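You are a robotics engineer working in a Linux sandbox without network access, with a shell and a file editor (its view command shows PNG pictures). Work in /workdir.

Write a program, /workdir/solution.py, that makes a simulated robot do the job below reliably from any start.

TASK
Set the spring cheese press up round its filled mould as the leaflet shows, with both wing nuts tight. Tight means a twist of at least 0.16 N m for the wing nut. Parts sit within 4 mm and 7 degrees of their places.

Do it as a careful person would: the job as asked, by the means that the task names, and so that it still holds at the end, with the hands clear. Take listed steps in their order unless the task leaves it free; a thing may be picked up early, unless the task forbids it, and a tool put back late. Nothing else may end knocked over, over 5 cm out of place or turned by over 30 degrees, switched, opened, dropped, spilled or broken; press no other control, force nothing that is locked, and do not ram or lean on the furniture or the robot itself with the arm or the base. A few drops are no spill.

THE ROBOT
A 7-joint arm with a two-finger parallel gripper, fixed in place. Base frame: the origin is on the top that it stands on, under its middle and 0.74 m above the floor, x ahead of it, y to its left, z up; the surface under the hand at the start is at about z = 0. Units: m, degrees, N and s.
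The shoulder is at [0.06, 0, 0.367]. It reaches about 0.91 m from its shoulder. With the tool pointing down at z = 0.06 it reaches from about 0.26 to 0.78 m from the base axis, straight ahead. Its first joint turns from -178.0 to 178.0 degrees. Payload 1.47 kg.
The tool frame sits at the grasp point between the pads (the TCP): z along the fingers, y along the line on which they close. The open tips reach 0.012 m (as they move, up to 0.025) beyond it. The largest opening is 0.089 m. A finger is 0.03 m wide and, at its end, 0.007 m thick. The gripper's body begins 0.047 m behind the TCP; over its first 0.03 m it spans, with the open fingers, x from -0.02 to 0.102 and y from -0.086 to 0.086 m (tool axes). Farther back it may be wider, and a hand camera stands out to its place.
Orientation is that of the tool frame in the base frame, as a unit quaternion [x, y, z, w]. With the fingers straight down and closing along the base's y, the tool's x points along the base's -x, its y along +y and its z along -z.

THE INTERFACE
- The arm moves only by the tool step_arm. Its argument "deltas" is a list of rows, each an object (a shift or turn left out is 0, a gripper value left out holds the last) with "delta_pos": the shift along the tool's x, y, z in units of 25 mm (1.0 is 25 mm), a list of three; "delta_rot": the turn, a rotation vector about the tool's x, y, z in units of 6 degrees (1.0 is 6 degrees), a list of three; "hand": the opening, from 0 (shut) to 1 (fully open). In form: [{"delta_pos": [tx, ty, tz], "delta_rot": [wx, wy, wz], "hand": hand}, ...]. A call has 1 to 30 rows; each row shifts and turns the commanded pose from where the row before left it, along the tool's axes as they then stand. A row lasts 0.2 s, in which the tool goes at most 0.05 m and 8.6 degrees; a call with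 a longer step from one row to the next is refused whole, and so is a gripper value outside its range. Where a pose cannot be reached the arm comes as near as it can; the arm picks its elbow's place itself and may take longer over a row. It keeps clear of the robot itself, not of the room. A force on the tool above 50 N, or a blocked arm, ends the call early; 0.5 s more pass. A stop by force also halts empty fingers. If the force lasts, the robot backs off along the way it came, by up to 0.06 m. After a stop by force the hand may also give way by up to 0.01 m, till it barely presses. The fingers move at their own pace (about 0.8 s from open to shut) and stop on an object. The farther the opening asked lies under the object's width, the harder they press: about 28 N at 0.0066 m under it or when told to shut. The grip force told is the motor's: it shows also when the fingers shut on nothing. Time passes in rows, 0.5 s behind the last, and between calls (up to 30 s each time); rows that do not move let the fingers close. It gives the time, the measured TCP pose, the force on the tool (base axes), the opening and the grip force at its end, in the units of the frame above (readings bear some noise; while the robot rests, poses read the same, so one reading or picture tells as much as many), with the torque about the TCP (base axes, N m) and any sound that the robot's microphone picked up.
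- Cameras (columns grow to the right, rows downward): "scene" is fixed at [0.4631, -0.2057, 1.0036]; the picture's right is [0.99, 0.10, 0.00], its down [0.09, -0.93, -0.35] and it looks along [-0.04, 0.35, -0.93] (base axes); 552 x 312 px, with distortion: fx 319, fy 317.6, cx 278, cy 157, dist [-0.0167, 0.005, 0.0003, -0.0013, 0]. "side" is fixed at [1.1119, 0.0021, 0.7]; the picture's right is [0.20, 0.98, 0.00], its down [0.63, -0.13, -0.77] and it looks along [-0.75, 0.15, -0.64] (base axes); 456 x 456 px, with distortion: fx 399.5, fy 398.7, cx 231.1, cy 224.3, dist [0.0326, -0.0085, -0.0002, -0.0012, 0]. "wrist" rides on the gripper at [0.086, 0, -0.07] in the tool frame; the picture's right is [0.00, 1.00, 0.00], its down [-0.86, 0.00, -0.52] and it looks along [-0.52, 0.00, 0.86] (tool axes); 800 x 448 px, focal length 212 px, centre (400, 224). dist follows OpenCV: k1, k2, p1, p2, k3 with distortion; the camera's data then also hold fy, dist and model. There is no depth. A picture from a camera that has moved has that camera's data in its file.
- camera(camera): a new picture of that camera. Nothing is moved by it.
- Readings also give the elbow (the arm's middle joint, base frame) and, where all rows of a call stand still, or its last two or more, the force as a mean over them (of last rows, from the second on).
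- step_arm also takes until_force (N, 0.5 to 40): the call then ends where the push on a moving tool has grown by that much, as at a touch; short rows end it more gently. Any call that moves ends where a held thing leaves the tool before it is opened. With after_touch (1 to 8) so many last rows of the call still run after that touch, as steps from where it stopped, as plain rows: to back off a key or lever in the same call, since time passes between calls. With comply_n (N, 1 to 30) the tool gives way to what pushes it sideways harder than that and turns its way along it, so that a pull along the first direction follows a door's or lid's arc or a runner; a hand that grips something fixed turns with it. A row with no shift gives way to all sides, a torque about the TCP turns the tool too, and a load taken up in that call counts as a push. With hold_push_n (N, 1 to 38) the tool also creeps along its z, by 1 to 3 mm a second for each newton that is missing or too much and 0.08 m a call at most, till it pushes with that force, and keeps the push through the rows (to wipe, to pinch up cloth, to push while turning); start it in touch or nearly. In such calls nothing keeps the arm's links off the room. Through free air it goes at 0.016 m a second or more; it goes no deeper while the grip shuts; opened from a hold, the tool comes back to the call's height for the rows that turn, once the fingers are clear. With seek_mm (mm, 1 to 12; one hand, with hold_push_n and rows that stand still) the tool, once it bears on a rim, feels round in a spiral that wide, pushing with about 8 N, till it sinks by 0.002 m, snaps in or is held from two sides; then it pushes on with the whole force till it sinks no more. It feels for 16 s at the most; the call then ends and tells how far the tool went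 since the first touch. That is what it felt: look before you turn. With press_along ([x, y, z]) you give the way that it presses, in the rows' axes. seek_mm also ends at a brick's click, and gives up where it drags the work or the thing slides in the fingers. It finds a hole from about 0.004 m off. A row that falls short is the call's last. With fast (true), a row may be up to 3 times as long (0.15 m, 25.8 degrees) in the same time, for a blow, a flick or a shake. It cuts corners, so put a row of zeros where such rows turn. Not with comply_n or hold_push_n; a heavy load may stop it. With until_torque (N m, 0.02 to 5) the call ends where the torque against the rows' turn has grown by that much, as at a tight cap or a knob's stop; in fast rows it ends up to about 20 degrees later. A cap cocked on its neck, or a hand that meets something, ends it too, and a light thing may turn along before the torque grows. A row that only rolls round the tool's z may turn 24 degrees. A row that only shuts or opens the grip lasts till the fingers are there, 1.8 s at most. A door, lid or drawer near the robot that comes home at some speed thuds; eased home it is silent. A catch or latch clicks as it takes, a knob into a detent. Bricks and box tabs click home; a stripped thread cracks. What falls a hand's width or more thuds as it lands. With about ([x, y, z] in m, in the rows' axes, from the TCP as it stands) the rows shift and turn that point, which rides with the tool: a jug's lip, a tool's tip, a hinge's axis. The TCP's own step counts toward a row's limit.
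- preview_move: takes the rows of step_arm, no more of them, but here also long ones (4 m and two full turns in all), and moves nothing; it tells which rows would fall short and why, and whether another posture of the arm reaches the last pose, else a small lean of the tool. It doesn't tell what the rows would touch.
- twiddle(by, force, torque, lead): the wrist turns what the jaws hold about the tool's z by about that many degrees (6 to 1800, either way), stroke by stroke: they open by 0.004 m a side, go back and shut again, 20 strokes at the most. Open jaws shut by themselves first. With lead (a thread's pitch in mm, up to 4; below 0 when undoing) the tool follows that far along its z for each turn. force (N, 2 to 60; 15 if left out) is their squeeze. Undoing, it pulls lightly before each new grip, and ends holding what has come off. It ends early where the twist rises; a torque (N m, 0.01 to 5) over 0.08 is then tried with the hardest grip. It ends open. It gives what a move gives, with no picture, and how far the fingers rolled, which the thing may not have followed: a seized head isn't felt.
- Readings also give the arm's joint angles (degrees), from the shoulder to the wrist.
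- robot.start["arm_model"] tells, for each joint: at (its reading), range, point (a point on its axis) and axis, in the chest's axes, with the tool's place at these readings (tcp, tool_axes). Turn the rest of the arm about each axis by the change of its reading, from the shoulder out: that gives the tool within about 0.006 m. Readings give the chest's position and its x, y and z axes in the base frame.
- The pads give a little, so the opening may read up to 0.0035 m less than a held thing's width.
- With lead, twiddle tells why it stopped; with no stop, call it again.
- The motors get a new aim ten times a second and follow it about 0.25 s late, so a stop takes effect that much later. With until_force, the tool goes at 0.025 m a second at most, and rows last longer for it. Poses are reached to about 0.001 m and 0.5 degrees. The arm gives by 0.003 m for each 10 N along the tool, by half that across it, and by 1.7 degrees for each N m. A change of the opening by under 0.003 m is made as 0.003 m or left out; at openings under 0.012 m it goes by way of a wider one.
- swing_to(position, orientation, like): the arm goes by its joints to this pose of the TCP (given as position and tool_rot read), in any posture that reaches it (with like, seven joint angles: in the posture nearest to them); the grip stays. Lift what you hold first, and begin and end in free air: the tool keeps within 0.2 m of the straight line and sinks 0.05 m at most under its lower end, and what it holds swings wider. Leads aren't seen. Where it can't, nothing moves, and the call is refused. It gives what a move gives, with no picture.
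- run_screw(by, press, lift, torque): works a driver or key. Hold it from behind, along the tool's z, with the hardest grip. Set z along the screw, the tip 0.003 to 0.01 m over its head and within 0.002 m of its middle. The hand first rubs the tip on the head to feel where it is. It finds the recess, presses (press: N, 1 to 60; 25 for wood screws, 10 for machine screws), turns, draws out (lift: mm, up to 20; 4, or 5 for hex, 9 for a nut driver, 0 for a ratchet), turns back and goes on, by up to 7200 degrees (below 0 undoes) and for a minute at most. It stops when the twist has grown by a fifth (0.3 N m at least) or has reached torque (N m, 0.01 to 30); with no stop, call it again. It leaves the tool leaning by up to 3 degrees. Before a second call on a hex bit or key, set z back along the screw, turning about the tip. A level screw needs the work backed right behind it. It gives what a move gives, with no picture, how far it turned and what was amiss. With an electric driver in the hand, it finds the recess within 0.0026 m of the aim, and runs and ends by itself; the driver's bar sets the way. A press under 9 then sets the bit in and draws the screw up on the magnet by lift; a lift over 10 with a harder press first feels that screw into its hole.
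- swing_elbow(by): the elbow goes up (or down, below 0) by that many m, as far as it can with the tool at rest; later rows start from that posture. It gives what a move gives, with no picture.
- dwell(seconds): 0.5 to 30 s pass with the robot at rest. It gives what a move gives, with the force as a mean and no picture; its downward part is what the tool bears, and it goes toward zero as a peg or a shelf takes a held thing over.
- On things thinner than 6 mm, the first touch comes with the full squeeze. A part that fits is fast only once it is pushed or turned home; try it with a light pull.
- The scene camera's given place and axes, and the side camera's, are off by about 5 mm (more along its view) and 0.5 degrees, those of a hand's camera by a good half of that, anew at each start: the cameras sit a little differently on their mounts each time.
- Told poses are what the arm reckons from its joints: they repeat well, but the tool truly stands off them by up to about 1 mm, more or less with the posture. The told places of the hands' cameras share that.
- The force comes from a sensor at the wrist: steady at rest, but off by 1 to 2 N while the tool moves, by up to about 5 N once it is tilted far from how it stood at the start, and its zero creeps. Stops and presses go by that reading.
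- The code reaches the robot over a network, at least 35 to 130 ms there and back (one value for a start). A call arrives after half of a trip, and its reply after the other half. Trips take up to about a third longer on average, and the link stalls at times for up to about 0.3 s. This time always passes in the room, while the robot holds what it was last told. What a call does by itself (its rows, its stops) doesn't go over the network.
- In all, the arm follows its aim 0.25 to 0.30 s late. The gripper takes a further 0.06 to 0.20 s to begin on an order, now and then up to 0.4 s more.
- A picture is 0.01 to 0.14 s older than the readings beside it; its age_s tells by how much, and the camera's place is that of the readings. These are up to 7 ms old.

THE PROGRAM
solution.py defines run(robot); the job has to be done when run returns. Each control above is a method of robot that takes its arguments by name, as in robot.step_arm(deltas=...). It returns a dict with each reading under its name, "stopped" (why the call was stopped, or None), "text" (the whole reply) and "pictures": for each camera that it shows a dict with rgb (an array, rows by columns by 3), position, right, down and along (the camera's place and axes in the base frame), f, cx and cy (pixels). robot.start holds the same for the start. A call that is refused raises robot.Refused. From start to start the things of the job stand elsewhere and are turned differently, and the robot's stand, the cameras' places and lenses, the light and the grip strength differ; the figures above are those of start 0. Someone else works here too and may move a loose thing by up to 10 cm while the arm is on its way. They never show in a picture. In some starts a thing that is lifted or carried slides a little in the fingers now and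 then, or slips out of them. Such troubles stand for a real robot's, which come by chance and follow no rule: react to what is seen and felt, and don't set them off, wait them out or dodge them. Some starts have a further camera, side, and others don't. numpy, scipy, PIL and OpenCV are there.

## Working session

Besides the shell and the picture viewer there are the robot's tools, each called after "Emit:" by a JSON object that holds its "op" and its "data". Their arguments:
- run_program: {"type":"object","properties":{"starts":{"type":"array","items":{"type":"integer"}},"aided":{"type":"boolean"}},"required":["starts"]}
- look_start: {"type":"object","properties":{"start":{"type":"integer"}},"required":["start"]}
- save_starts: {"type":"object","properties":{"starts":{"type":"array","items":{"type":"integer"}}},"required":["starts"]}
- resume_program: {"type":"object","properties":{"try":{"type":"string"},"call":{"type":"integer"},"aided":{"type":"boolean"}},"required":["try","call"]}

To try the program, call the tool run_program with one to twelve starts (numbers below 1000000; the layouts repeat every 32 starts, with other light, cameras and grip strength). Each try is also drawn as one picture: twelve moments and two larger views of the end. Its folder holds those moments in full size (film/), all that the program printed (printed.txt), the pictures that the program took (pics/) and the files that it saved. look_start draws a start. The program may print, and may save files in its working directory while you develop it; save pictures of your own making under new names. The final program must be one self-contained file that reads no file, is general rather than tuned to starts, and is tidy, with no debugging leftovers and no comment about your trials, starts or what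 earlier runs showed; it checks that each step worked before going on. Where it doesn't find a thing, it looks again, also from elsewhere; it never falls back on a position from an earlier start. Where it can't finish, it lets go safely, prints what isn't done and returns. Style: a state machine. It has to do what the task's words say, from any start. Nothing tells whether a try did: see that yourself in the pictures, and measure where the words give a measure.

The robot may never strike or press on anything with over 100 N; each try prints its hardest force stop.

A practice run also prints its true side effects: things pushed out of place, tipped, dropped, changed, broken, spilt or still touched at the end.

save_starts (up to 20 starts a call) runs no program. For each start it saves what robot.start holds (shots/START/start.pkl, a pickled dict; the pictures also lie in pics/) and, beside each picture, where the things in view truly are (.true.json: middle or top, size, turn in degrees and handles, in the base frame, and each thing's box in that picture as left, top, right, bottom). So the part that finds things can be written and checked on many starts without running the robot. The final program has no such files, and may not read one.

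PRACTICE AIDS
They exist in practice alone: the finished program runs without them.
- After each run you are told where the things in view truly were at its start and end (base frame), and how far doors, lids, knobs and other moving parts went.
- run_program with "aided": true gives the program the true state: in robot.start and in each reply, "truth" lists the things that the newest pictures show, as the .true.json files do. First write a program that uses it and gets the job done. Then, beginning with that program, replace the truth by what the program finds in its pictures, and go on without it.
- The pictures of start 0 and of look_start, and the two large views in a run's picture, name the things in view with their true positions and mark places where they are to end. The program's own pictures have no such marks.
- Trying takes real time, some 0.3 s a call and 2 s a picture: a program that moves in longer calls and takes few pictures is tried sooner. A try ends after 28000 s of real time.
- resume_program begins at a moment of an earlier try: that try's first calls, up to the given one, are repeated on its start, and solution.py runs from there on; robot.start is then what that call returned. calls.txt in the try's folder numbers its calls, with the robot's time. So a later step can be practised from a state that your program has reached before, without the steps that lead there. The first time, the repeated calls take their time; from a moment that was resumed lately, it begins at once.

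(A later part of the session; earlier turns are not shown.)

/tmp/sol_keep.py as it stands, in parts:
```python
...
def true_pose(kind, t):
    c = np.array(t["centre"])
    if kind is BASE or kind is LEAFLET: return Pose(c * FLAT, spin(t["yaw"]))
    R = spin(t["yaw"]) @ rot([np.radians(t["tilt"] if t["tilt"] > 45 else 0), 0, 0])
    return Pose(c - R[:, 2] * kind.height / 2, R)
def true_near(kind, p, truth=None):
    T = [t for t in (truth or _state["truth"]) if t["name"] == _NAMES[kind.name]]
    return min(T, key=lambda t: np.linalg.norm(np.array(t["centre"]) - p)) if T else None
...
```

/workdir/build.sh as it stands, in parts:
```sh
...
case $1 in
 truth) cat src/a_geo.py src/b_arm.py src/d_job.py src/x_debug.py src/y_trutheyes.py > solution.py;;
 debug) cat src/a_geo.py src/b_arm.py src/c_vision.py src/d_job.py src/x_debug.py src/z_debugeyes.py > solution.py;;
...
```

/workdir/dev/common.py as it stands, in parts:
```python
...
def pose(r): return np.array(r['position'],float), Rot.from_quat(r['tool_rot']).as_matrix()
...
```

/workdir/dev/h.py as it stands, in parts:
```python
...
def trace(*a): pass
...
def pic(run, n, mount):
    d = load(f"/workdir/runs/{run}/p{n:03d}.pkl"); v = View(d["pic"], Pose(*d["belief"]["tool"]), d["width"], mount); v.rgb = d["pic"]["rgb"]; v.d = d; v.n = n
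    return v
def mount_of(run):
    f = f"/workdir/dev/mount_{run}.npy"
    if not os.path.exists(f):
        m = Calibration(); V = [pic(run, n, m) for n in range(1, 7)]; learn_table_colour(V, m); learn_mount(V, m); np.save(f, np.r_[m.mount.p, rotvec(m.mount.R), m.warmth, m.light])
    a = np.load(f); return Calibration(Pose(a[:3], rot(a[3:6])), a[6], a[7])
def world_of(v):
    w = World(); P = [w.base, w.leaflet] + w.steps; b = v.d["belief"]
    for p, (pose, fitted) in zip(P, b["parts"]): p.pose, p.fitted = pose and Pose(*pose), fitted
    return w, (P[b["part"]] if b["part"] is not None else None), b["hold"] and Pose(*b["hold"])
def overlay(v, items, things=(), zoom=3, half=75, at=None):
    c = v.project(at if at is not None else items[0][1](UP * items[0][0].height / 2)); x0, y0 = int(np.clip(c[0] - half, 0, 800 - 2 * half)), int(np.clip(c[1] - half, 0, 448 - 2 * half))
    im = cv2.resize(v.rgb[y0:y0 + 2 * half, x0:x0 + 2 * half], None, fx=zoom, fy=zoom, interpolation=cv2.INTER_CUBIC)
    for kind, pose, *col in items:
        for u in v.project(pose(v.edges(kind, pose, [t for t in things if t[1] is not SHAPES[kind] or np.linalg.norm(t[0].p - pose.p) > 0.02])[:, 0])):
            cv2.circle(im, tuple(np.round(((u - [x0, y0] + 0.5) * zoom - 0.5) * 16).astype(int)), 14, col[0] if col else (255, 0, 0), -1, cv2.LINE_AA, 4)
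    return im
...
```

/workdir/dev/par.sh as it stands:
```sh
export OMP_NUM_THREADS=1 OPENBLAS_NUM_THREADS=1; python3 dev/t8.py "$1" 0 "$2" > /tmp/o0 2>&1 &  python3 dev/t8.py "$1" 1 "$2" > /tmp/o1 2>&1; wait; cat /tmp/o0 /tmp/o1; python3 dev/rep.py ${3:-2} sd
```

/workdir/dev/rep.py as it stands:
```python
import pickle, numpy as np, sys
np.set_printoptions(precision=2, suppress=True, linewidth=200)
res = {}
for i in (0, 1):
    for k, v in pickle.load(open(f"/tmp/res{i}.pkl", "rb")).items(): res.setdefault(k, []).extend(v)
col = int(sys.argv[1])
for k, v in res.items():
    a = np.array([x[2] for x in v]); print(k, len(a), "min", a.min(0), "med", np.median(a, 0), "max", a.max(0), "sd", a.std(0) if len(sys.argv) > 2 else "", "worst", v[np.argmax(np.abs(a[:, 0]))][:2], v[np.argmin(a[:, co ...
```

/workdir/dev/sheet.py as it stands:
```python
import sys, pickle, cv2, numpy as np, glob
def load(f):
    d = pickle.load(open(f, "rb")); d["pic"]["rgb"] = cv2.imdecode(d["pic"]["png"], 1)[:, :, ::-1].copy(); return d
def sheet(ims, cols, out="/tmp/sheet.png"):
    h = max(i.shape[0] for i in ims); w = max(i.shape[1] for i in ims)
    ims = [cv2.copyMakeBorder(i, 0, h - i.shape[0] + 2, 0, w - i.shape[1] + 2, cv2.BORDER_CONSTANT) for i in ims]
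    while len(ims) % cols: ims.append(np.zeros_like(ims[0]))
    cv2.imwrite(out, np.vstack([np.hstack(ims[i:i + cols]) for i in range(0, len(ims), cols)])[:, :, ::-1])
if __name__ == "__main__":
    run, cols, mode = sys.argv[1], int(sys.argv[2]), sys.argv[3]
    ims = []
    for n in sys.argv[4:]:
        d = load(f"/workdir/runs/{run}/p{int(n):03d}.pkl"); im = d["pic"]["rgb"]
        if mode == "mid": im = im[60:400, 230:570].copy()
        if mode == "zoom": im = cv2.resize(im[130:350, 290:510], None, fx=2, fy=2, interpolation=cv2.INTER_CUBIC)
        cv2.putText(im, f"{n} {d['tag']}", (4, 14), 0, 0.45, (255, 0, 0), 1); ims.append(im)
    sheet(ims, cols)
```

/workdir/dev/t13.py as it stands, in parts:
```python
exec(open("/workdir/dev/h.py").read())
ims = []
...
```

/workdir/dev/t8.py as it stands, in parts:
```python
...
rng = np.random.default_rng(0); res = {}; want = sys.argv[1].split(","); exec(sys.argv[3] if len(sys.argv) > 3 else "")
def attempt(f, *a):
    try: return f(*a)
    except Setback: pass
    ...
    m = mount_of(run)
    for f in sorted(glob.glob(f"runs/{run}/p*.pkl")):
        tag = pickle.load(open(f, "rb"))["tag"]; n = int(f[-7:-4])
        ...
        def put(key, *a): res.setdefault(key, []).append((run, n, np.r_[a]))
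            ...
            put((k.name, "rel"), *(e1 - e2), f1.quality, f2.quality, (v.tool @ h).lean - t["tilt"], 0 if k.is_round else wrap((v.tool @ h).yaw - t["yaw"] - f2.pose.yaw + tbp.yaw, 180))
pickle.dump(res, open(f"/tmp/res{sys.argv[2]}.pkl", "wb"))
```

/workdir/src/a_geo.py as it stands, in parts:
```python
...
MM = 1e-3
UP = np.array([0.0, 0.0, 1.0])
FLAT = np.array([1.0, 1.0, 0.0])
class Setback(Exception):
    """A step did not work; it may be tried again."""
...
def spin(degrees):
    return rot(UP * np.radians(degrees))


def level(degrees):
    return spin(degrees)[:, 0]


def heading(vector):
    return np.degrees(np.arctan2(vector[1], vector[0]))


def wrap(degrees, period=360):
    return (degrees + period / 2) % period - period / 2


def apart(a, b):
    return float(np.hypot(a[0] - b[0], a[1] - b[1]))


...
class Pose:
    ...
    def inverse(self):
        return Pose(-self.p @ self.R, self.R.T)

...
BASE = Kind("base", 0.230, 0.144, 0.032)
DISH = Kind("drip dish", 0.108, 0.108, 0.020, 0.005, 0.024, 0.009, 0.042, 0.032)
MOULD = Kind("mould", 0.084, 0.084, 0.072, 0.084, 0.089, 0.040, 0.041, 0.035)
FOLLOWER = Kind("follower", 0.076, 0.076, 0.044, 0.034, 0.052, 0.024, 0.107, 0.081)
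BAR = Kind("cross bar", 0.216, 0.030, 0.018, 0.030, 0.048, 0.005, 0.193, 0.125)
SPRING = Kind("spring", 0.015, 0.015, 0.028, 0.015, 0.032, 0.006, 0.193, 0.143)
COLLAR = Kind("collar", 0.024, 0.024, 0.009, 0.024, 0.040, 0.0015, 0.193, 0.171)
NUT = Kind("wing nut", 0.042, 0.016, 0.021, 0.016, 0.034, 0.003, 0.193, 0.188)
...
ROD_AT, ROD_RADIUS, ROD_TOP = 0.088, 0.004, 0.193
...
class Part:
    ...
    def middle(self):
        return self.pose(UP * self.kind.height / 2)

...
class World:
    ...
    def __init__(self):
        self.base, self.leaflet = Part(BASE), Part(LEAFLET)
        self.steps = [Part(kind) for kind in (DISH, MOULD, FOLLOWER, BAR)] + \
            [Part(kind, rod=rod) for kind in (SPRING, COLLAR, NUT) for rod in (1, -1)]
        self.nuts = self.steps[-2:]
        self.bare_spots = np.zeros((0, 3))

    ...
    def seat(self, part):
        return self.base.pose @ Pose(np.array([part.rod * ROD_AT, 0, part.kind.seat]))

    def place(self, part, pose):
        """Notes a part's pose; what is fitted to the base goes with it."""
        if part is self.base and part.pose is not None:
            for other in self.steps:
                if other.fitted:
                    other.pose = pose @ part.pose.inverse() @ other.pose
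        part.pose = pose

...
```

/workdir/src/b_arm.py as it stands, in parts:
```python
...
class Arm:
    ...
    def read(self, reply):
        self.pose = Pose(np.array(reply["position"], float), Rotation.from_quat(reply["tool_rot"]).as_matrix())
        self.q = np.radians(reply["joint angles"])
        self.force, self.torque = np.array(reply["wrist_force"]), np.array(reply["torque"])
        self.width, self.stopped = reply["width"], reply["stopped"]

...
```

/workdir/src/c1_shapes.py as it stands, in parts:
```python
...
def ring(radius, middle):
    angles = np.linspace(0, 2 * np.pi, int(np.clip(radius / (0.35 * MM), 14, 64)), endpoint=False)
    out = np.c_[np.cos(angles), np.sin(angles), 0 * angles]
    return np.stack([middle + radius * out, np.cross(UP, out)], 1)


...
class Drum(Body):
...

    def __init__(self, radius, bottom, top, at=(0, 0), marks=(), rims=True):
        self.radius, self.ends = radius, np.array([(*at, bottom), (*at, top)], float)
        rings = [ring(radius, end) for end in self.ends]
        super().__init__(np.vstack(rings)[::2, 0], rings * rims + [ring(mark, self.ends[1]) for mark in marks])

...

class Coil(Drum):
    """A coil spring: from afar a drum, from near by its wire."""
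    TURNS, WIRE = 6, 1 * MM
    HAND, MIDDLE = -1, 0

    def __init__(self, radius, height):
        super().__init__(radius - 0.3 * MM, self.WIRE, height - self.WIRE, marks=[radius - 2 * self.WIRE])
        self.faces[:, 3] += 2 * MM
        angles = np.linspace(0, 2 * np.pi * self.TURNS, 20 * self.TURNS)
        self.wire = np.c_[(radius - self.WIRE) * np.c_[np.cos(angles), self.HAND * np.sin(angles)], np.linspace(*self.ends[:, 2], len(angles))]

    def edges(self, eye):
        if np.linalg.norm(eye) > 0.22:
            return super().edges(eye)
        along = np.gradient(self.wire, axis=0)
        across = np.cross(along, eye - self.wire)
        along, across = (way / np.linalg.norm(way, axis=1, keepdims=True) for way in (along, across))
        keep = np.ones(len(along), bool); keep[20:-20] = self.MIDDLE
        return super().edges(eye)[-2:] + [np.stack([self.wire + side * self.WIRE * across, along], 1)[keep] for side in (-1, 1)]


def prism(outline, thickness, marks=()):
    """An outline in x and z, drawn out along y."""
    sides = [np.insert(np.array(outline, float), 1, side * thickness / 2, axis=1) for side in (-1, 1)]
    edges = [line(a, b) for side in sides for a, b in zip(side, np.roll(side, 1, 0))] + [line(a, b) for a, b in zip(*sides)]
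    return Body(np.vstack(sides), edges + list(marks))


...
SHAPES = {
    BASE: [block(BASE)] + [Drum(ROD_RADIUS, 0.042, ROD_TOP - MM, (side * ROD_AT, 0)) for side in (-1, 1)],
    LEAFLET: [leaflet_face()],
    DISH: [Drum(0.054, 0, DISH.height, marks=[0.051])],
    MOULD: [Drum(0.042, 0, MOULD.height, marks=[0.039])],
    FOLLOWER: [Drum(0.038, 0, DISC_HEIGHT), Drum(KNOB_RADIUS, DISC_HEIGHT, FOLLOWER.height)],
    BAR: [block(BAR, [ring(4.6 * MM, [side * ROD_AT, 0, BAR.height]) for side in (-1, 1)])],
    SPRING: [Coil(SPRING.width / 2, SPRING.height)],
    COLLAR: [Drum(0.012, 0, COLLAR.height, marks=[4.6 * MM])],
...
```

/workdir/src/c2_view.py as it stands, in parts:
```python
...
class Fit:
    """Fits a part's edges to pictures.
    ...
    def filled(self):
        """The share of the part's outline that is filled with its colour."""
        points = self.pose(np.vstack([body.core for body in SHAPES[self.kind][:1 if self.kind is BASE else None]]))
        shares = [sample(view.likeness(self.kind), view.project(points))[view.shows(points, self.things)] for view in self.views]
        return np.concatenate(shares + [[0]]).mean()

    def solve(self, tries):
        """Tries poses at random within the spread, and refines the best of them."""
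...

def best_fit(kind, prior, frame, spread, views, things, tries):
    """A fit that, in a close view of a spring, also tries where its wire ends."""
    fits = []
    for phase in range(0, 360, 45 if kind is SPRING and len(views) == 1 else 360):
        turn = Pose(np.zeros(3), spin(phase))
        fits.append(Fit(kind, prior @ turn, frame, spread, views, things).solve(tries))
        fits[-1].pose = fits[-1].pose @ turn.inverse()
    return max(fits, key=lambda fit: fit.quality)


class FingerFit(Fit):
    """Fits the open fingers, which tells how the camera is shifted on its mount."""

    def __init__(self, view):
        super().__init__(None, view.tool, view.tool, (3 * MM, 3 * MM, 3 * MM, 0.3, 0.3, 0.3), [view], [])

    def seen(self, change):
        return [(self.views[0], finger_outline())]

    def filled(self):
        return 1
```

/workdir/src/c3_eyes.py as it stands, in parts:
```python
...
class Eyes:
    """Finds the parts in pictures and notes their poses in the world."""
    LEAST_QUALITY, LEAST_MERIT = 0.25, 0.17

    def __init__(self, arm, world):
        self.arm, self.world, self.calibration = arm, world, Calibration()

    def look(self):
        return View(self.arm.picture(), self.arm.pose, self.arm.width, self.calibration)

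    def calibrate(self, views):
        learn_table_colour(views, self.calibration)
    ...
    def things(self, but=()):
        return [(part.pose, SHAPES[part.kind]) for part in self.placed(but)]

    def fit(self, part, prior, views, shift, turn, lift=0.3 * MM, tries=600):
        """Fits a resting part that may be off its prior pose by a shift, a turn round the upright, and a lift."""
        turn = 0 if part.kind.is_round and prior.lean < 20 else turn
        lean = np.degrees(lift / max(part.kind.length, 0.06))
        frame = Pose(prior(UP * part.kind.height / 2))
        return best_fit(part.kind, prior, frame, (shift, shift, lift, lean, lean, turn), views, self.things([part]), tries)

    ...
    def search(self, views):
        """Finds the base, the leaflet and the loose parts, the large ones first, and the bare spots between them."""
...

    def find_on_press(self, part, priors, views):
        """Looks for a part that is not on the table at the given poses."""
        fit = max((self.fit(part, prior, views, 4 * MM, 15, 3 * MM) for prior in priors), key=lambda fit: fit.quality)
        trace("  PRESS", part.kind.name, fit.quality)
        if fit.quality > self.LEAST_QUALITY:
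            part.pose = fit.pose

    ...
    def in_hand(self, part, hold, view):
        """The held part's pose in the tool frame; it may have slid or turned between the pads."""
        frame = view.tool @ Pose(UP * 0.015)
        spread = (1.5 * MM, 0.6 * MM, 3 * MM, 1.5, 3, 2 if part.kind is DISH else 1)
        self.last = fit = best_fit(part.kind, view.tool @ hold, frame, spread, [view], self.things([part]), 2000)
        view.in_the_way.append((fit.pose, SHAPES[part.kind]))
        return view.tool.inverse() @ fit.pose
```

View /tmp/sheet.png

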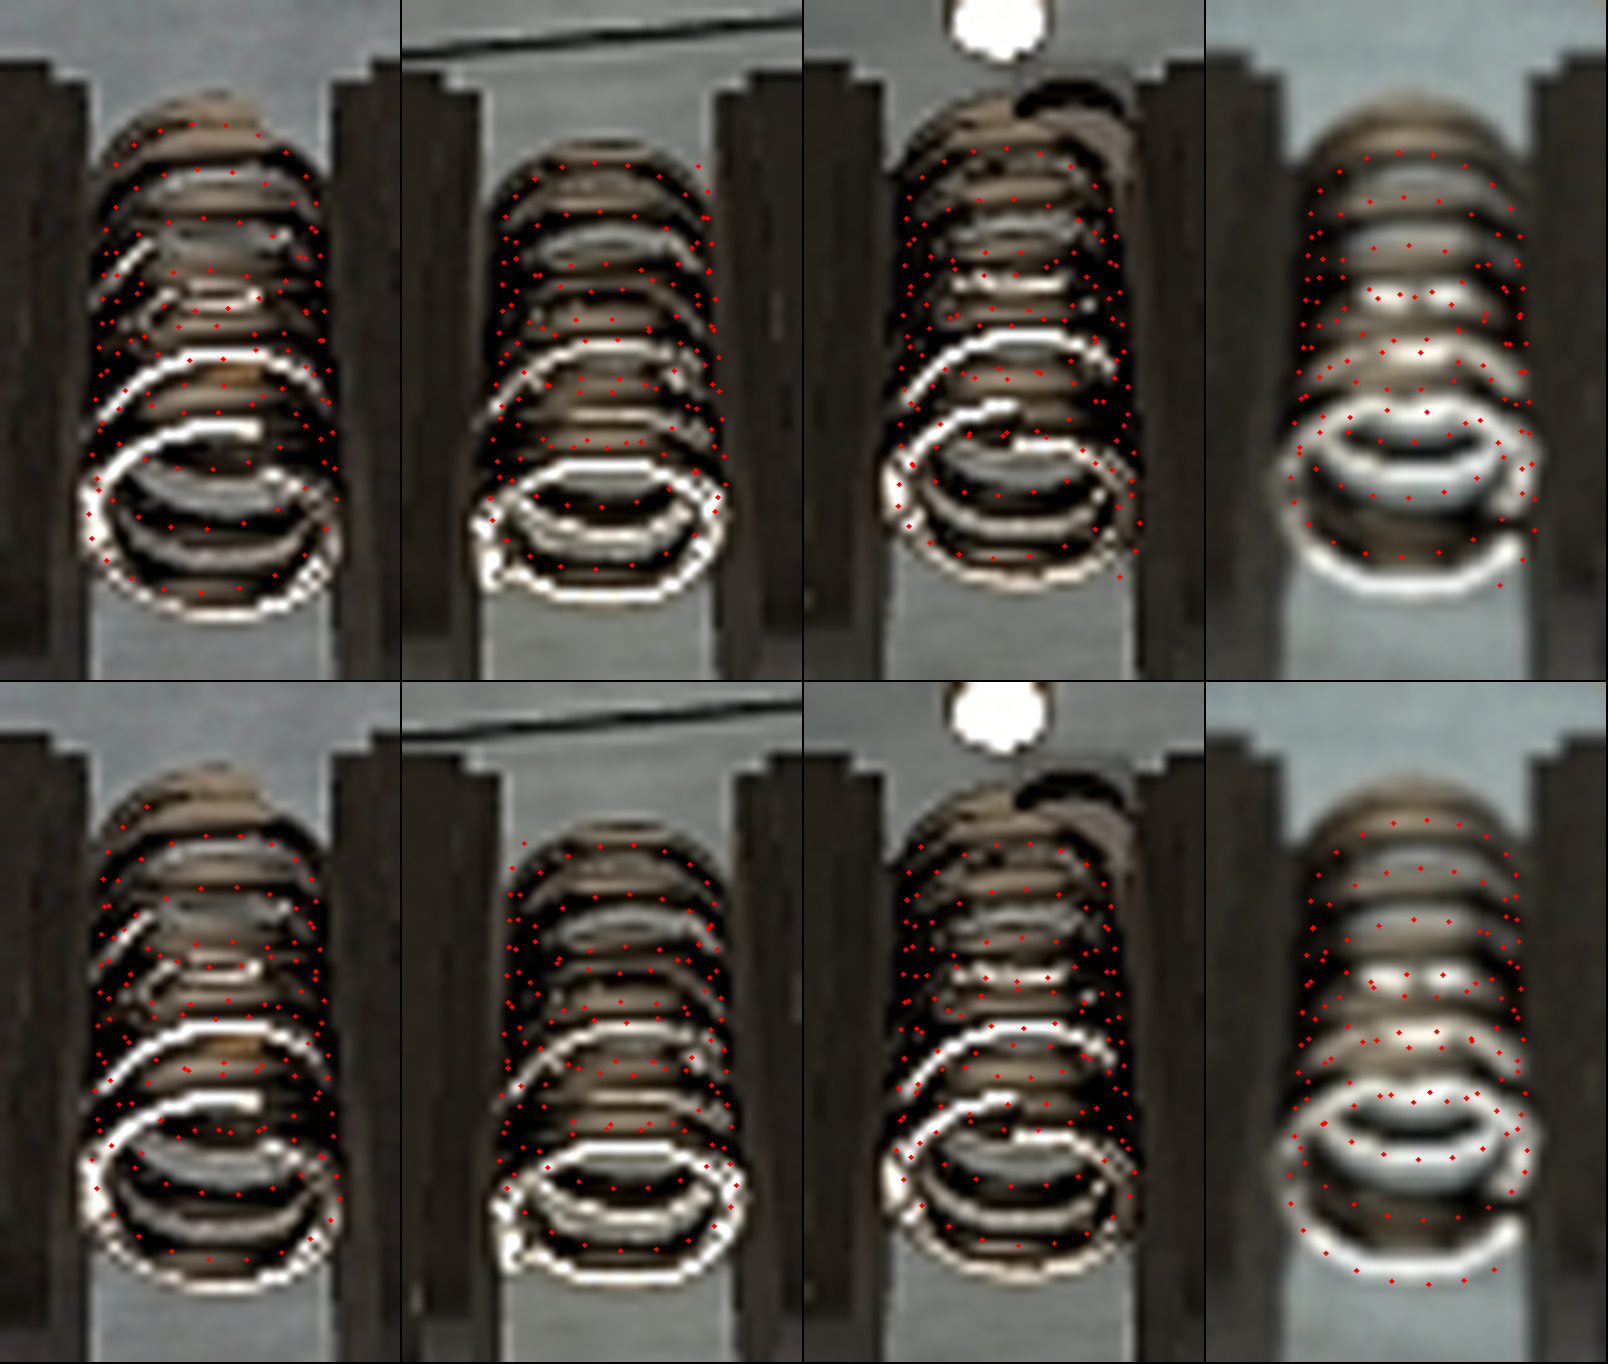

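```bash
cd /workdir; python3 - <<'EOF'
s = open("src/c1_shapes.py").read()
a, b = s.index("class Coil"), s.index("def prism")
s = s[:a] + '''class Coil(Drum):
    """A coil spring. Only its outline counts, since one turn of its wire looks like the next."""
    INNER = None

    def edges(self, eye):
        bottom, top, *sides = super().edges(eye)
        back = top[top[:, 0, :2] @ eye[:2] < self.radius ** 2] if self.INNER is None else top
        return [bottom, back, *sides] + ([ring(self.INNER, self.ends[1] - UP * 0.5 * MM)] if self.INNER else [])


''' + s[b:]
s = s.replace("SPRING: [Coil(SPRING.width / 2, SPRING.height)],", "SPRING: [Coil(7.3 * MM, 0.3 * MM, SPRING.height - 0.3 * MM)],")
open("src/c1_shapes.py", "w").write(s)
s = open("src/c2_view.py").read()
a, b = s.index("def best_fit"), s.index("class FingerFit")
s = s[:a] + s[b:]
open("src/c2_view.py", "w").write(s)
s = open("src/c3_eyes.py").read()
s = s.replace("return best_fit(part.kind, prior, frame, (shift, shift, lift, lean, lean, turn), views, self.things([part]), tries)", "return Fit(part.kind, prior, frame, (shift, shift, lift, lean, lean, turn), views, self.things([part])).solve(tries)")
s = s.replace("best_fit(part.kind, view.tool @ hold, frame, spread, [view], self.things([part]), 2000)", "Fit(part.kind, view.tool @ hold, frame, spread, [view], self.things([part])).solve(3000)")
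open("src/c3_eyes.py", "w").write(s)
EOF
for v in "pass" "Coil.INNER=0" "Coil.INNER=0.0059" "SHAPES[SPRING]=[Coil(0.007,0.0005,0.0275)]" "SHAPES[SPRING]=[Coil(0.0075,0.0,0.028)]"; do echo $v; bash dev/par.sh "pick spring,align spring" "$v"; done
```

```text
pass
('spring', 'up') 42 min [ 0.28 -2.53  0.26  0.  ] med [1.24 0.4  0.42 0.  ] max [5.05 4.96 0.55 0.  ] sd [0.84 1.33 0.07 0.  ] worst ('018_start3', 33) ('016_start6', 33) ('016_start10', 33)
('spring', 'rel') 40 min [-3.9  -1.64 -3.68  0.22  0.32 -0.47  0.  ] med [-0.69  0.09 -1.49  0.47  0.44  4.11  0.  ] max [ 5.59  1.07 11.16  0.58  0.53  9.62  0.  ] sd [2.08 0.6  2.81 0.07 0.05 2.07 0.  ] worst ('018_start8', 29) ('018_start8', 34) ('018_start21', 30)
Coil.INNER=0
('spring', 'up') 42 min [ 0.53 -1.73  0.25  0.  ] med [1.3  0.58 0.43 0.  ] max [5.05 4.96 0.58 0.  ] sd [0.8  1.33 0.07 0.  ] worst ('018_start3', 33) ('016_start6', 33) ('016_start10', 33)
('spring', 'rel') 40 min [-3.88 -1.65 -5.53  0.33  0.32  0.83  0.  ] med [-1.12  0.07 -1.84  0.49  0.44  3.17  0.  ] max [4.43 1.12 4.18 0.58 0.53 8.46 0.  ] sd [1.78 0.58 1.87 0.05 0.05 1.7  0.  ] worst ('018_start8', 29) ('018_start8', 29) ('018_start7', 30)
Coil.INNER=0.0059
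('spring', 'up') 42 min [ 0.53 -1.73  0.25  0.  ] med [1.3  0.58 0.43 0.  ] max [5.05 4.96 0.58 0.  ] sd [0.8  1.33 0.07 0.  ] worst ('018_start3', 33) ('016_start6', 33) ('016_start10', 33)
('spring', 'rel') 40 min [-3.88 -1.65 -5.53  0.33  0.32  0.83  0.  ] med [-1.12  0.07 -1.84  0.49  0.44  3.17  0.  ] max [4.43 1.12 4.18 0.58 0.53 8.46 0.  ] sd [1.78 0.58 1.87 0.05 0.05 1.7  0.  ] worst ('018_start8', 29) ('018_start8', 29) ('018_start7', 30)
SHAPES[SPRING]=[Coil(0.007,0.0005,0.0275)]
('spring', 'up') 42 min [ 0.42 -1.37  0.3   0.  ] med [1.3  0.67 0.44 0.  ] max [4.34 4.19 0.64 0.  ] sd [0.74 1.06 0.07 0.  ] worst ('018_start3', 33) ('016_start1', 28) ('016_start10', 33)
('spring', 'rel') 40 min [-4.07 -1.32 -2.05  0.31  0.31 -0.12  0.  ] med [-0.27  0.04 -0.74  0.49  0.44  4.06  0.  ] max [3.28 1.1  8.56 0.59 0.53 8.91 0.  ] sd [1.41 0.54 1.81 0.06 0.05 2.56 0.  ] worst ('018_start7', 29) ('018_start12', 59) ('018_start21', 30)
SHAPES[SPRING]=[Coil(0.0075,0.0,0.028)]
('spring', 'up') 42 min [ 0.46 -3.37  0.23  0.  ] med [1.84 0.81 0.39 0.  ] max [5.73 5.1  0.59 0.  ] sd [0.98 2.   0.07 0.  ] worst ('016_start6', 32) ('016_start1', 28) ('018_start12', 51)
('spring', 'rel') 40 min [-3.89 -1.67 -3.7   0.18  0.32  0.48  0.  ] med [-1.04  0.06 -1.69  0.46  0.44  4.26  0.  ] max [ 4.7   1.35 10.46  0.54  0.53  9.03  0.  ] sd [2.17 0.66 3.11 0.09 0.05 2.02 0.  ] worst ('018_start8', 29) ('018_start5', 55) ('018_start21', 30)
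```

```bash
cd /workdir; cat > dev/coil2.py <<'EOF'
class Coil2(Drum):
    def __init__(self, radius, height, wire, middle, flat):
        super().__init__(radius - 0.4 * MM, 0.5 * MM, height - 0.5 * MM)
        self.faces[:, 3] += 2 * MM; self.w = wire
        turns = np.linspace(0, 7, 141); ang = 2 * np.pi * turns
        z = np.interp(turns, [0, 0.5, 6.5, 7], [0, 0, 1, 1]) if flat else np.interp(turns, [0, 1, 6, 7], [0, 1 / 12, 11 / 12, 1])
        self.wire = np.c_[(radius - wire) * np.c_[np.cos(ang), np.sin(ang)], wire + z * (height - 2 * wire)]; self.middle = middle
    def edges(self, eye):
        if np.linalg.norm(eye) > 0.22: return super().edges(eye)
        along = np.gradient(self.wire, axis=0); across = np.cross(along, eye - self.wire)
        along, across = (way / np.linalg.norm(way, axis=1, keepdims=True) for way in (along, across))
        keep = np.ones(len(along), bool); keep[self.middle[0]:self.middle[1]] = 0
        return super().edges(eye)[-2:] + [np.stack([self.wire + side * self.w * across, along], 1)[keep] for side in (-1, 1)]
_Fit = Fit
class Fit(_Fit):
    def solve(self, tries):
        F = [_Fit(self.kind, self.prior @ Pose(np.zeros(3), spin(ph)), self.frame, np.r_[self.spread[:3], np.degrees(self.spread[3:])], self.views, self.things).solve(800) for ph in range(0, 360, 45 if self.kind is SPRING else 360)]
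        return max(F, key=lambda f: f.quality)
EOF
for v in "0.0008,(20,-20),0" "0.0008,(20,-20),1" "0.0008,(0,0),0" "0.0008,(20,-40),0"; do echo $v; bash dev/par.sh "pick spring,align spring" "exec(open('dev/coil2.py').read()); SHAPES[SPRING]=[Coil2(0.0075,0.028,$v)]"; done
```

```text
0.0008,(20,-20),0
('spring', 'up') 42 min [ 0.06 -1.67  0.33  0.  ] med [1.12 0.22 0.47 0.  ] max [2.43 2.16 0.59 0.  ] sd [0.56 0.87 0.05 0.  ] worst ('018_start12', 44) ('016_start6', 33) ('018_start8', 27)
('spring', 'rel') 40 min [-3.53 -1.3  -3.9   0.4   0.31  0.48  0.  ] med [-0.6   0.04 -0.84  0.49  0.44  2.28  0.  ] max [2.97 1.34 4.11 0.57 0.53 6.72 0.  ] sd [1.95 0.53 1.92 0.03 0.05 1.14 0.  ] worst ('016_start6', 29) ('016_start6', 29) ('018_start21', 30)
0.0008,(20,-20),1
('spring', 'up') 42 min [ 0.11 -1.67  0.32  0.  ] med [1.2  0.61 0.46 0.  ] max [2.47 2.37 0.59 0.  ] sd [0.54 0.88 0.05 0.  ] worst ('016_start10', 33) ('016_start6', 33) ('018_start8', 27)
('spring', 'rel') 40 min [-3.87 -1.32 -3.86  0.41  0.31  0.62  0.  ] med [-0.77 -0.13 -1.09  0.48  0.44  2.5   0.  ] max [3.6  0.97 1.75 0.54 0.53 8.44 0.  ] sd [1.54 0.53 1.41 0.03 0.05 1.85 0.  ] worst ('018_start7', 29) ('018_start3', 29) ('018_start2', 35)
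0.0008,(0,0),0
('spring', 'up') 42 min [ 0.14 -2.29  0.29  0.  ] med [ 1.14 -0.26  0.44  0.  ] max [2.39 1.23 0.59 0.  ] sd [0.49 0.85 0.05 0.  ] worst ('018_start21', 27) ('016_start6', 33) ('018_start8', 27)
('spring', 'rel') 40 min [-2.35 -1.59 -3.99  0.36  0.31  0.28  0.  ] med [ 0.13  0.02 -0.33  0.46  0.44  1.61  0.  ] max [3.32 1.14 3.3  0.5  0.53 3.62 0.  ] sd [1.48 0.55 1.43 0.04 0.05 0.83 0.  ] worst ('018_start8', 35) ('018_start5', 60) ('016_start1', 34)
0.0008,(20,-40),0
('spring', 'up') 42 min [ 0.09 -1.7   0.32  0.  ] med [1.15 0.07 0.47 0.  ] max [2.75 2.23 0.59 0.  ] sd [0.56 0.94 0.05 0.  ] worst ('018_start12', 44) ('016_start6', 33) ('018_start8', 27)
('spring', 'rel') 40 min [-3.07 -1.56 -2.86  0.39  0.31  0.42  0.  ] med [-0.12  0.07  0.13  0.48  0.44  1.92  0.  ] max [2.92 0.95 3.79 0.53 0.53 6.58 0.  ] sd [1.63 0.54 1.68 0.03 0.05 1.71 0.  ] worst ('016_start1', 34) ('016_start6', 29) ('018_start21', 30)
```

```bash
cd /workdir; grep -H "HAND" runs/01[5-8]*/log.txt | python3 -c "
import sys,re,numpy as np
for l in sys.stdin:
    m=re.search(r'\[(.*?)\]',l)
    if not m: print(l.strip()); continue
    d=np.array(m.group(1).split(),float)
    if np.linalg.norm(d)>2.3: print(l.strip().replace('runs/','').replace('/log.txt',''))
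"; bash dev/par.sh "align drip,align mould,align foll,align cross,align collar,align wing" "pass" 3
```

```text
015_start1:  HAND drip dish [0.1 2.4 1.1] yaw -1 tilt 3 0
015_start1:  HAND cross bar [ 0.6 -0.1  2.5] yaw 0 tilt 0 0
015_start1:  HAND cross bar [-0.9  0.7  2.8] yaw 0 tilt 0 0
015_start10:  HAND drip dish [ 2.2  0.6 -0.8] yaw -3 tilt 0 0
015_start10:  HAND mould [0.3 1.2 4. ] yaw -3 tilt 2 0
015_start10:  HAND wing nut [-0.5  0.1  3.9] yaw 0 tilt 72 90
015_start4:  HAND drip dish [ 1.3  1.5 -1.5] yaw -1 tilt 0 0
016_start10:  HAND drip dish [ 2.2  2.2 -1.9] yaw -2 tilt 2 0
016_start10:  HAND mould [0.7 1.2 3.6] yaw -3 tilt 0 0
016_start10:  HAND follower [ 0.7 -0.8  2.7] yaw -1 tilt 0 0
016_start12:  HAND drip dish [-2.6 -0.7 -0.5] yaw -2 tilt 0 0
016_start12:  HAND cross bar [ 0.8 -0.7  6.6] yaw 0 tilt 0 0
016_start21:  HAND drip dish [ 2.3  1.6 -0.4] yaw -1 tilt 0 0
016_start6:  HAND drip dish [-1.5  2.9 -0.2] yaw 2 tilt 1 0
018_start2:  HAND drip dish [-1.4  2.1  2.5] yaw 0 tilt 1 0
018_start21:  HAND drip dish [2.  2.5 0.6] yaw 0 tilt 1 0
018_start21:  HAND cross bar [-0.3  0.1  3.9] yaw 0 tilt 0 0
018_start5:  HAND drip dish [-1.7 -2.4  1.1] yaw 0 tilt 1 0
018_start5:  HAND cross bar [1.9 0.9 4.4] yaw 0 tilt 0 0
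018_start7:  HAND drip dish [ 2.8 -0.3 -1.7] yaw 2 tilt 1 0
018_start8:  HAND drip dish [ 2.3  1.8 -3.7] yaw -4 tilt 2 0
018_start8:  HAND mould [-0.7 -0.2  4.6] yaw 2 tilt 2 0
('drip dish', 'rel') 22 min [-3.16 -2.7  -4.28  0.45  0.25 -0.43  0.  ] med [ 0.03  0.3  -0.62  0.54  0.44  0.1   0.  ] max [1.3  2.97 1.   0.65 0.57 0.42 0.  ] sd [1.01 1.36 1.09 0.05 0.07 0.23 0.  ] worst ('018_start21', 9) ('018_start7', 9) ('018_start2', 9)
('mould', 'rel') 20 min [-0.79 -0.95 -1.33  0.57  0.22 -0.38  0.  ] med [0.37 0.09 0.26 0.68 0.43 0.23 0.  ] max [1.36 1.4  1.18 0.73 0.6  0.45 0.  ] sd [0.55 0.66 0.64 0.04 0.08 0.26 0.  ] worst ('018_start3', 14) ('016_start6', 14) ('018_start2', 15)
('follower', 'rel') 20 min [-1.33 -1.21 -2.16  0.41  0.42  0.29  0.  ] med [-0.35 -0.07 -1.01  0.48  0.46  1.54  0.  ] max [ 1.31  1.7  -0.13  0.61  0.6   3.44  0.  ] sd [0.75 0.68 0.53 0.05 0.05 0.77 0.  ] worst ('018_start12', 28) ('018_start3', 20) ('016_start1', 20)
('cross bar', 'rel') 20 min [-0.85 -1.2  -1.03  0.64  0.    0.04 -0.61] med [ 0.03 -0.46 -0.25  0.69  0.34  0.26  0.17] max [0.82 0.41 0.78 0.73 0.51 0.63 0.58] sd [0.37 0.51 0.52 0.03 0.14 0.16 0.41] worst ('016_start10', 25) ('018_start3', 24) ('018_start2', 24)
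('collar', 'rel') 40 min [-3.85 -1.28 -3.25  0.31  0.36  0.22  0.  ] med [-1.16 -0.12 -1.64  0.49  0.43  1.34  0.  ] max [ 0.59  1.11 -0.15  0.63  0.52  3.97  0.  ] sd [0.97 0.63 0.75 0.09 0.04 0.7  0.  ] worst ('016_start6', 40) ('018_start8', 39) ('018_start7', 39)
('wing nut', 'rel') 40 min [ -2.2   -1.    -3.29   0.24   0.34  -0.94 -20.63] med [-0.24  0.17 -1.07  0.46  0.43  0.81  0.  ] max [ 1.95  1.39  4.18  0.62  0.51  5.6  13.34] sd [1.17 0.6  1.4  0.11 0.04 1.11 5.92] worst ('016_start1', 68) ('016_start10', 53) ('018_start7', 52)
```

```bash
cd /workdir; python3 - <<'EOF'
s = open("src/c1_shapes.py").read()
a, b = s.index("class Coil"), s.index("def prism")
s = s[:a] + '''class Coil(Drum):
    """The spring: a drum from afar; from near by, the sides of that drum and the wire of its two end turns."""
    WIRE = 0.8 * MM

    def __init__(self):
        super().__init__(SPRING.width / 2 - 0.4 * MM, 0.5 * MM, SPRING.height - 0.5 * MM)
        turns = np.linspace(0, 7, 141)
        heights = np.interp(turns, [0, 1, 6, 7], [self.WIRE, 3 * MM, SPRING.height - 3 * MM, SPRING.height - self.WIRE])
        wire = np.array([(SPRING.width / 2 - self.WIRE) * level(360 * turn) + UP * z for turn, z in zip(turns, heights)])
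        along = np.gradient(wire, axis=0)
        self.wire = np.stack([wire, along / np.linalg.norm(along, axis=1, keepdims=True)], 1)[np.abs(turns - 3.5) > 2.5]
        self.faces[:, 3] += 2 * MM    # one sees into the coil

    def edges(self, eye):
        if np.linalg.norm(eye) > 0.22:
            return super().edges(eye)
        points, along = self.wire.transpose(1, 0, 2)
        across = np.cross(along, eye - points)
        across *= self.WIRE / np.linalg.norm(across, axis=1, keepdims=True)
        return super().edges(eye)[-2:] + [np.stack([points + side * across, along], 1) for side in (-1, 1)]


''' + s[b:]
s = s.replace("SPRING: [Coil(7.3 * MM, 0.3 * MM, SPRING.height - 0.3 * MM)],", "SPRING: [Coil()],")
s = s.replace("marks=(), rims=True):", "marks=()):").replace("rings * rims + [", "rings + [")
open("src/c1_shapes.py", "w").write(s)

s = open("src/c2_view.py").read()
s = s.replace("np.concatenate(shares + [[0]]).mean()", "np.concatenate(shares + [[1]]).mean()")
s = s.replace('''

class FingerFit(Fit):''', '''

def best_fit(kind, prior, frame, spread, views, things, tries):
    """A fit that, in a single view of a spring, also tries where its wire ends."""
    fits = []
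    for phase in range(0, 360, 45 if kind is SPRING and len(views) == 1 else 360):
        turn = Pose(np.zeros(3), spin(phase))
        fits.append(Fit(kind, prior @ turn, frame, spread, views, things).solve(tries))
        fits[-1].pose = fits[-1].pose @ turn.inverse()
    return max(fits, key=lambda fit: fit.quality)


class FingerFit(Fit):''')
open("src/c2_view.py", "w").write(s)

s = open("src/c3_eyes.py").read()
s = s.replace("return Fit(part.kind, prior, frame, (shift, shift, lift, lean, lean, turn), views, self.things([part])).solve(tries)", "return best_fit(part.kind, prior, frame, (shift, shift, lift, lean, lean, turn), views, self.things([part]), tries)")
s = s.replace("    LEAST_QUALITY, LEAST_MERIT = 0.25, 0.17\n", """    LEAST_MERIT = 0.17
    LEAST_QUALITY = {BASE: 0.17, DISH: 0.27, MOULD: 0.27, FOLLOWER: 0.25, BAR: 0.5, SPRING: 0.17, COLLAR: 0.2, NUT: 0.17}
""")
s = s.replace("lean = np.degrees(lift / max(part.kind.length, 0.06))", "lean = 0 if part.kind is BASE else np.degrees(lift / max(part.kind.length, 0.06))")
s = s[:s.index("    def find_on_press")] + '''    def accept(self, part, fit):
        """Notes a fit's pose if the fit is good, and says whether it is."""
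        self.last = fit
        trace("  FIT", part.kind.name, fit)
        if fit.quality > self.LEAST_QUALITY[part.kind]:
            self.world.place(part, fit.pose)
        return fit.quality > self.LEAST_QUALITY[part.kind]

    def find_on_press(self, part, priors, views):
        """Looks for a part that is not on the table at the given poses."""
        self.accept(part, max((self.fit(part, prior, views, 4 * MM, 15, 3 * MM) for prior in priors), key=lambda fit: fit.quality))

    def find(self, part, view):
        """Fits a part close to where it is believed to be."""
        if part.kind is BASE:
            fit = self.fit(part, Pose(part.pose.p * FLAT, part.pose.R), [view], 2 * MM, 1, 1 * MM, 2000)
        else:
            lift = 2 * MM if part.middle[2] > part.kind.height else 0.3 * MM
            fit = self.fit(part, part.pose, [view], 5 * MM, 4 if part.kind is BAR else 10, lift, 2000)
        if not self.accept(part, fit):
            raise Setback(f"the {part.kind.name} is not where it was")

    def in_hand(self, part, hold, view):
        """The held part's pose in the tool frame; it may have slid down or turned a little between the pads."""
        frame = Pose(view.tool(UP * 0.015), spin(heading(np.cross(UP, view.tool.R[:, 1]))))
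        spread = (1.5 * MM, 0.7 * MM, 3 * MM, 1.5, 2, 1)
        if part.kind is DISH:
            spread = (2.5 * MM, 2.5 * MM, 3 * MM, 2, 2, 3)
        if part.rod:
            spread = (0.4 * MM, 0.5 * MM, 2 * MM, 0.5, 1, 8 if part.kind is NUT else 0)
        self.last = fit = best_fit(part.kind, view.tool @ hold, frame, spread, [view], self.things([part]), 2000)
        trace("  FIT", part.kind.name, fit)
        if fit.quality > self.LEAST_QUALITY[part.kind]:
            hold = view.tool.inverse() @ fit.pose
        view.in_the_way.append((view.tool @ hold, SHAPES[part.kind]))
        return hold

    def on_seat(self, part, view):
        """Whether a part is seen in its place in the press."""
        height = part.pose.p[2] if part.kind is NUT else part.kind.seat
        part.pose = Pose(self.world.seat(part).p * FLAT + UP * height, spin(part.pose.yaw))
        self.find(self.world.base, view)
        prior = Pose(self.world.seat(part).p * FLAT + UP * height, part.pose.R)
        fit = self.fit(part, prior, [view], 0.6 * MM if part.rod else 2.5 * MM, 20 if part.kind is NUT else 1, 2 * MM, 2000)
        return self.accept(part, fit) and self.world.seated(part)
'''
open("src/c3_eyes.py", "w").write(s)

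s = open("src/a_geo.py").read()
s = s.replace('''        return self.base.pose @ Pose(np.array([part.rod * ROD_AT, 0, part.kind.seat]))
''', '''        if part.kind is FOLLOWER and self.mould.fitted:
            return self.mould.pose @ Pose(UP * (FOLLOWER.seat - MOULD.seat))
        return self.base.pose @ Pose(np.array([part.rod * ROD_AT, 0, part.kind.seat]))

    def seated(self, part):
        """Whether a part is in its place; a nut may be anywhere on its way down the thread."""
        seat = self.seat(part)
        above = part.pose.p[2] - seat.p[2]
        return apart(part.pose.p, seat.p) < 3.3 * MM and part.pose.lean < 6 and (-13 if part.kind is NUT else -4) * MM < above < 4 * MM
''')
s = s.replace("        self.nuts = self.steps[-2:]\n        self.bare_spots = np.zeros((0, 3))", "        self.mould, self.nuts = self.steps[1], self.steps[-2:]\n        self.bare_spots = np.zeros((0, 4))    # places on the table, each with the radius that is clear of unknown things")
open("src/a_geo.py", "w").write(s)

s = open("dev/t8.py").read()
s = s.replace("pickle.dump(res", '''        if tag.startswith(("check_fit", "run_down")):
            t = true_near(k, part.middle, truth); tb = true_near(BASE, w.base.pose.p, truth)
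            if t is None or tb is None: continue
            w.place(w.base, Pose(w.base.pose.p + rng.normal(size=3) * FLAT * 0.001, spin(rng.normal() * 0.3) @ w.base.pose.R))
            ok = attempt(E.on_seat, part, v); f1 = E.last
            e = (f1.pose(UP * k.height / 2) - t["centre"] - w.base.pose.p + true_pose(BASE, tb).p) * 1e3
            put((k.name, tag.split()[0]), np.hypot(e[0], e[1]), e[2], f1.quality, bool(ok), apart(f1.pose.p, w.seat(part).p) * 1e3, (f1.pose.p - w.seat(part).p)[2] * 1e3, f1.pose.lean, 0 if k.is_round else wrap(f1.pose.yaw - t["yaw"], 180))
            nxt = [p for p in w.steps if not p.fitted and p is not part][:1]; part.fitted = True
            for p in nxt:
                p.pose = w.seat(p); ok = attempt(E.on_seat, p, v); put((p.kind.name, "empty seat"), 0, 0, E.last.quality, bool(ok))
pickle.dump(res''')
open("dev/t8.py", "w").write(s)
EOF
bash dev/par.sh "align,check_fit,run_down" "pass" 2
```

```text
('drip dish', 'rel') 22 min [-0.8  -2.17 -1.    0.44  0.37 -0.97  0.  ] med [0.18 0.07 0.99 0.55 0.52 0.02 0.  ] max [1.1  1.21 2.59 0.66 0.65 0.33 0.  ] sd [0.54 0.88 0.9  0.06 0.07 0.34 0.  ] worst ('018_start8', 10) ('018_start3', 10) ('018_start5', 28)
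('drip dish', 'check_fit') 11 min [0.02 0.42 0.57 1.   0.06 0.42 0.04 0.  ] med [0.52 1.35 0.74 1.   1.05 1.35 0.31 0.  ] max [1.36 2.16 0.8  1.   2.07 2.16 0.73 0.  ] sd [0.39 0.5  0.06 0.   0.6  0.5  0.2  0.  ] worst ('018_start3', 11) ('016_start6', 11) ('016_start10', 11)
('mould', 'empty seat') 11 min [0.   0.   0.18 0.  ] med [0.   0.   0.24 0.  ] max [0.   0.   0.32 0.  ] sd [0.   0.   0.05 0.  ] worst ('016_start1', 11) ('018_start8', 11) ('018_start5', 29)
('mould', 'rel') 20 min [-0.96 -0.79  0.54  0.58  0.4  -0.38  0.  ] med [0.25 0.02 1.85 0.68 0.59 0.22 0.  ] max [1.33 1.21 2.81 0.74 0.75 0.45 0.  ] sd [0.58 0.54 0.53 0.04 0.08 0.26 0.  ] worst ('018_start3', 14) ('018_start12', 14) ('018_start12', 15)
('mould', 'check_fit') 10 min [0.3  0.55 0.58 1.   0.58 0.55 0.14 0.  ] med [0.51 1.77 0.76 1.   1.21 1.77 0.52 0.  ] max [1.31 2.66 0.79 1.   2.32 2.67 0.96 0.  ] sd [0.34 0.56 0.07 0.   0.47 0.57 0.27 0.  ] worst ('016_start6', 16) ('016_start6', 16) ('018_start5', 42)
('follower', 'empty seat') 10 min [0.   0.   0.08 0.  ] med [0.   0.   0.11 0.  ] max [0.   0.   0.17 0.  ] sd [0.   0.   0.02 0.  ] worst ('016_start1', 16) ('016_start6', 16) ('018_start5', 42)
('follower', 'rel') 20 min [-1.34 -1.1  -0.98  0.43  0.53  0.27  0.  ] med [-0.55  0.04  0.4   0.48  0.6   1.34  0.  ] max [1.02 0.79 1.21 0.62 0.7  2.75 0.  ] sd [0.65 0.43 0.58 0.05 0.05 0.72 0.  ] worst ('018_start12', 28) ('018_start7', 19) ('016_start1', 20)
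('follower', 'check_fit') 10 min [ 0.21 -3.24  0.66  1.    0.13 -3.24  0.44  0.  ] med [ 1.55 -2.14  0.71  1.    1.43 -2.13  1.3   0.  ] max [2.83 0.6  0.78 1.   2.66 0.6  2.15 0.  ] sd [0.94 1.23 0.04 0.   0.8  1.23 0.62 0.  ] worst ('018_start5', 47) ('016_start10', 21) ('016_start6', 21)
('cross bar', 'empty seat') 10 min [0.   0.   0.02 0.  ] med [0.  0.  0.1 0. ] max [0.   0.   0.16 0.  ] sd [0.   0.   0.04 0.  ] worst ('016_start1', 21) ('016_start1', 21) ('018_start2', 21)
('cross bar', 'rel') 20 min [-0.94 -1.21  1.14  0.68  0.54  0.04 -0.64] med [-0.   -0.34  1.56  0.74  0.67  0.25  0.17] max [0.8  0.48 2.18 0.78 0.71 0.66 0.66] sd [0.39 0.49 0.27 0.03 0.04 0.16 0.42] worst ('016_start10', 25) ('016_start1', 25) ('018_start12', 40)
('cross bar', 'check_fit') 10 min [ 0.19  0.92  0.7   1.    0.26  0.92  0.05 -0.26] med [0.39 1.54 0.75 1.   0.56 1.54 0.15 0.08] max [0.82 2.09 0.77 1.   1.13 2.09 0.31 0.19] sd [0.21 0.34 0.02 0.   0.27 0.34 0.08 0.14] worst ('018_start2', 26) ('018_start3', 26) ('018_start12', 42)
('spring', 'empty seat') 20 min [0.   0.   0.05 0.  ] med [0.   0.   0.13 0.  ] max [0.   0.   0.25 1.  ] sd [0.   0.   0.05 0.3 ] worst ('016_start1', 26) ('016_start1', 26) ('018_start5', 52)
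('spring', 'rel') 40 min [-1.79 -1.34 -0.98  0.37  0.45 -0.71  0.  ] med [0.24 0.1  1.41 0.47 0.54 0.6  0.  ] max [3.21 1.49 4.43 0.53 0.64 2.23 0.  ] sd [1.31 0.6  1.41 0.04 0.05 0.59 0.  ] worst ('018_start8', 35) ('018_start7', 29) ('016_start1', 34)
('spring', 'check_fit') 20 min [ 0.09 -1.95  0.34  1.    0.25 -1.94  0.35  0.  ] med [0.8  1.03 0.49 1.   0.59 1.04 1.37 0.  ] max [2.06 2.56 0.53 1.   1.62 2.56 3.02 0.  ] sd [0.48 1.17 0.06 0.   0.3  1.17 0.76 0.  ] worst ('018_start3', 36) ('016_start6', 31) ('018_start2', 31)
('collar', 'empty seat') 20 min [0.   0.   0.01 0.  ] med [0.   0.   0.03 0.  ] max [0.   0.   0.14 0.  ] sd [0.   0.   0.04 0.  ] worst ('016_start1', 36) ('016_start6', 41) ('018_start21', 36)
('collar', 'rel') 40 min [-2.76 -1.21 -1.99  0.29  0.42 -0.83  0.  ] med [-0.41 -0.03  0.43  0.46  0.53  0.68  0.  ] max [2.57 1.2  2.42 0.63 0.63 1.59 0.  ] sd [1.18 0.61 1.01 0.09 0.05 0.48 0.  ] worst ('018_start21', 40) ('018_start7', 40) ('018_start12', 64)
('collar', 'check_fit') 20 min [ 0.27 -1.04  0.46  1.    0.05 -0.89  0.16  0.  ] med [0.88 0.79 0.61 1.   0.62 0.29 0.62 0.  ] max [1.21 1.9  0.68 1.   1.19 1.4  1.29 0.  ] sd [0.29 0.73 0.06 0.   0.3  0.64 0.3  0.  ] worst ('018_start3', 41) ('016_start6', 41) ('016_start10', 41)
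('wing nut', 'empty seat') 20 min [0. 0. 0. 0.] med [0. 0. 0. 0.] max [0.   0.   0.08 0.  ] sd [0.   0.   0.02 0.  ] worst ('016_start1', 46) ('016_start1', 62) ('018_start12', 70)
('wing nut', 'rel') 40 min [ -2.83  -0.79  -2.49   0.28   0.4   -0.97 -20.89] med [-0.19  0.15  0.04  0.51  0.54  0.26  0.09] max [2.68 1.39 3.15 0.62 0.67 0.84 1.08] sd [1.37 0.6  1.53 0.09 0.06 0.37 3.31] worst ('016_start1', 69) ('016_start10', 61) ('016_start10', 52)
('wing nut', 'check_fit') 20 min [ 0.16 -0.42  0.5   1.    0.02 -0.92  0.07 -0.84] med [ 0.73  1.29  0.6   1.    0.51  0.79  0.51 -0.14] max [1.45 2.28 0.66 1.   1.   1.78 1.86 0.86] sd [0.36 0.82 0.05 0.   0.3  0.82 0.38 0.49] worst ('018_start7', 54) ('018_start3', 57) ('018_start5', 91)
('wing nut', 'run_down') 60 min [ 0.05 -1.23  0.5   1.    0.04 -5.71  0.02 -1.43] med [ 0.64  0.56  0.62  1.    0.52 -2.31  0.72 -0.31] max [2.14 2.36 0.68 1.   1.43 1.49 1.67 1.04] sd [0.45 0.89 0.05 0.   0.33 2.11 0.38 0.47] worst ('016_start10', 66) ('016_start6', 95) ('018_start5', 103)
```

```bash
cd /workdir; cat > dev/t14.py <<'EOF'
exec(open("/workdir/dev/h.py").read())
ims = []
def attempt(f, *a):
    try: return f(*a)
    except Setback: pass
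for run, tag, i, what, half, zoom in eval(sys.argv[1]):
    m = mount_of(run); n = [int(f[-7:-4]) for f in sorted(glob.glob(f"runs/{run}/p*.pkl")) if pickle.load(open(f, "rb"))["tag"] == tag][i]
    v = pic(run, n, m); w, part, hold = world_of(v); E = Eyes(None, w); E.calibration = m
    if tag.startswith("align"): E.in_hand(part, hold, v)
    if tag.startswith("check"): attempt(E.on_seat, part, v)
    if tag.startswith("pick"): attempt(E.find, part, v)
    if what == "base": attempt(E.find, w.base, v)
    f = E.last
    if what != "base": v.in_the_way = v.in_the_way[:2]
    im = overlay(v, [(f.kind, f.pose)], things=f.things, zoom=zoom, half=half); cv2.putText(im, f"{run} {n} {f.quality:.2f} z{f.pose.p[2]*1e3:.1f}", (2, 12), 0, 0.45, (255, 255, 0)); ims.append(im)
sheet(ims, int(sys.argv[2]))
EOF
python3 dev/t14.py "[('018_start12','align follower',0,'',66,6),('018_start12','check_fit follower',0,'',66,6),('018_start12','align collar',0,'',44,9),('018_start12','align drip dish',0,'base',132,3)]" 2
```

```text
(no output)
```

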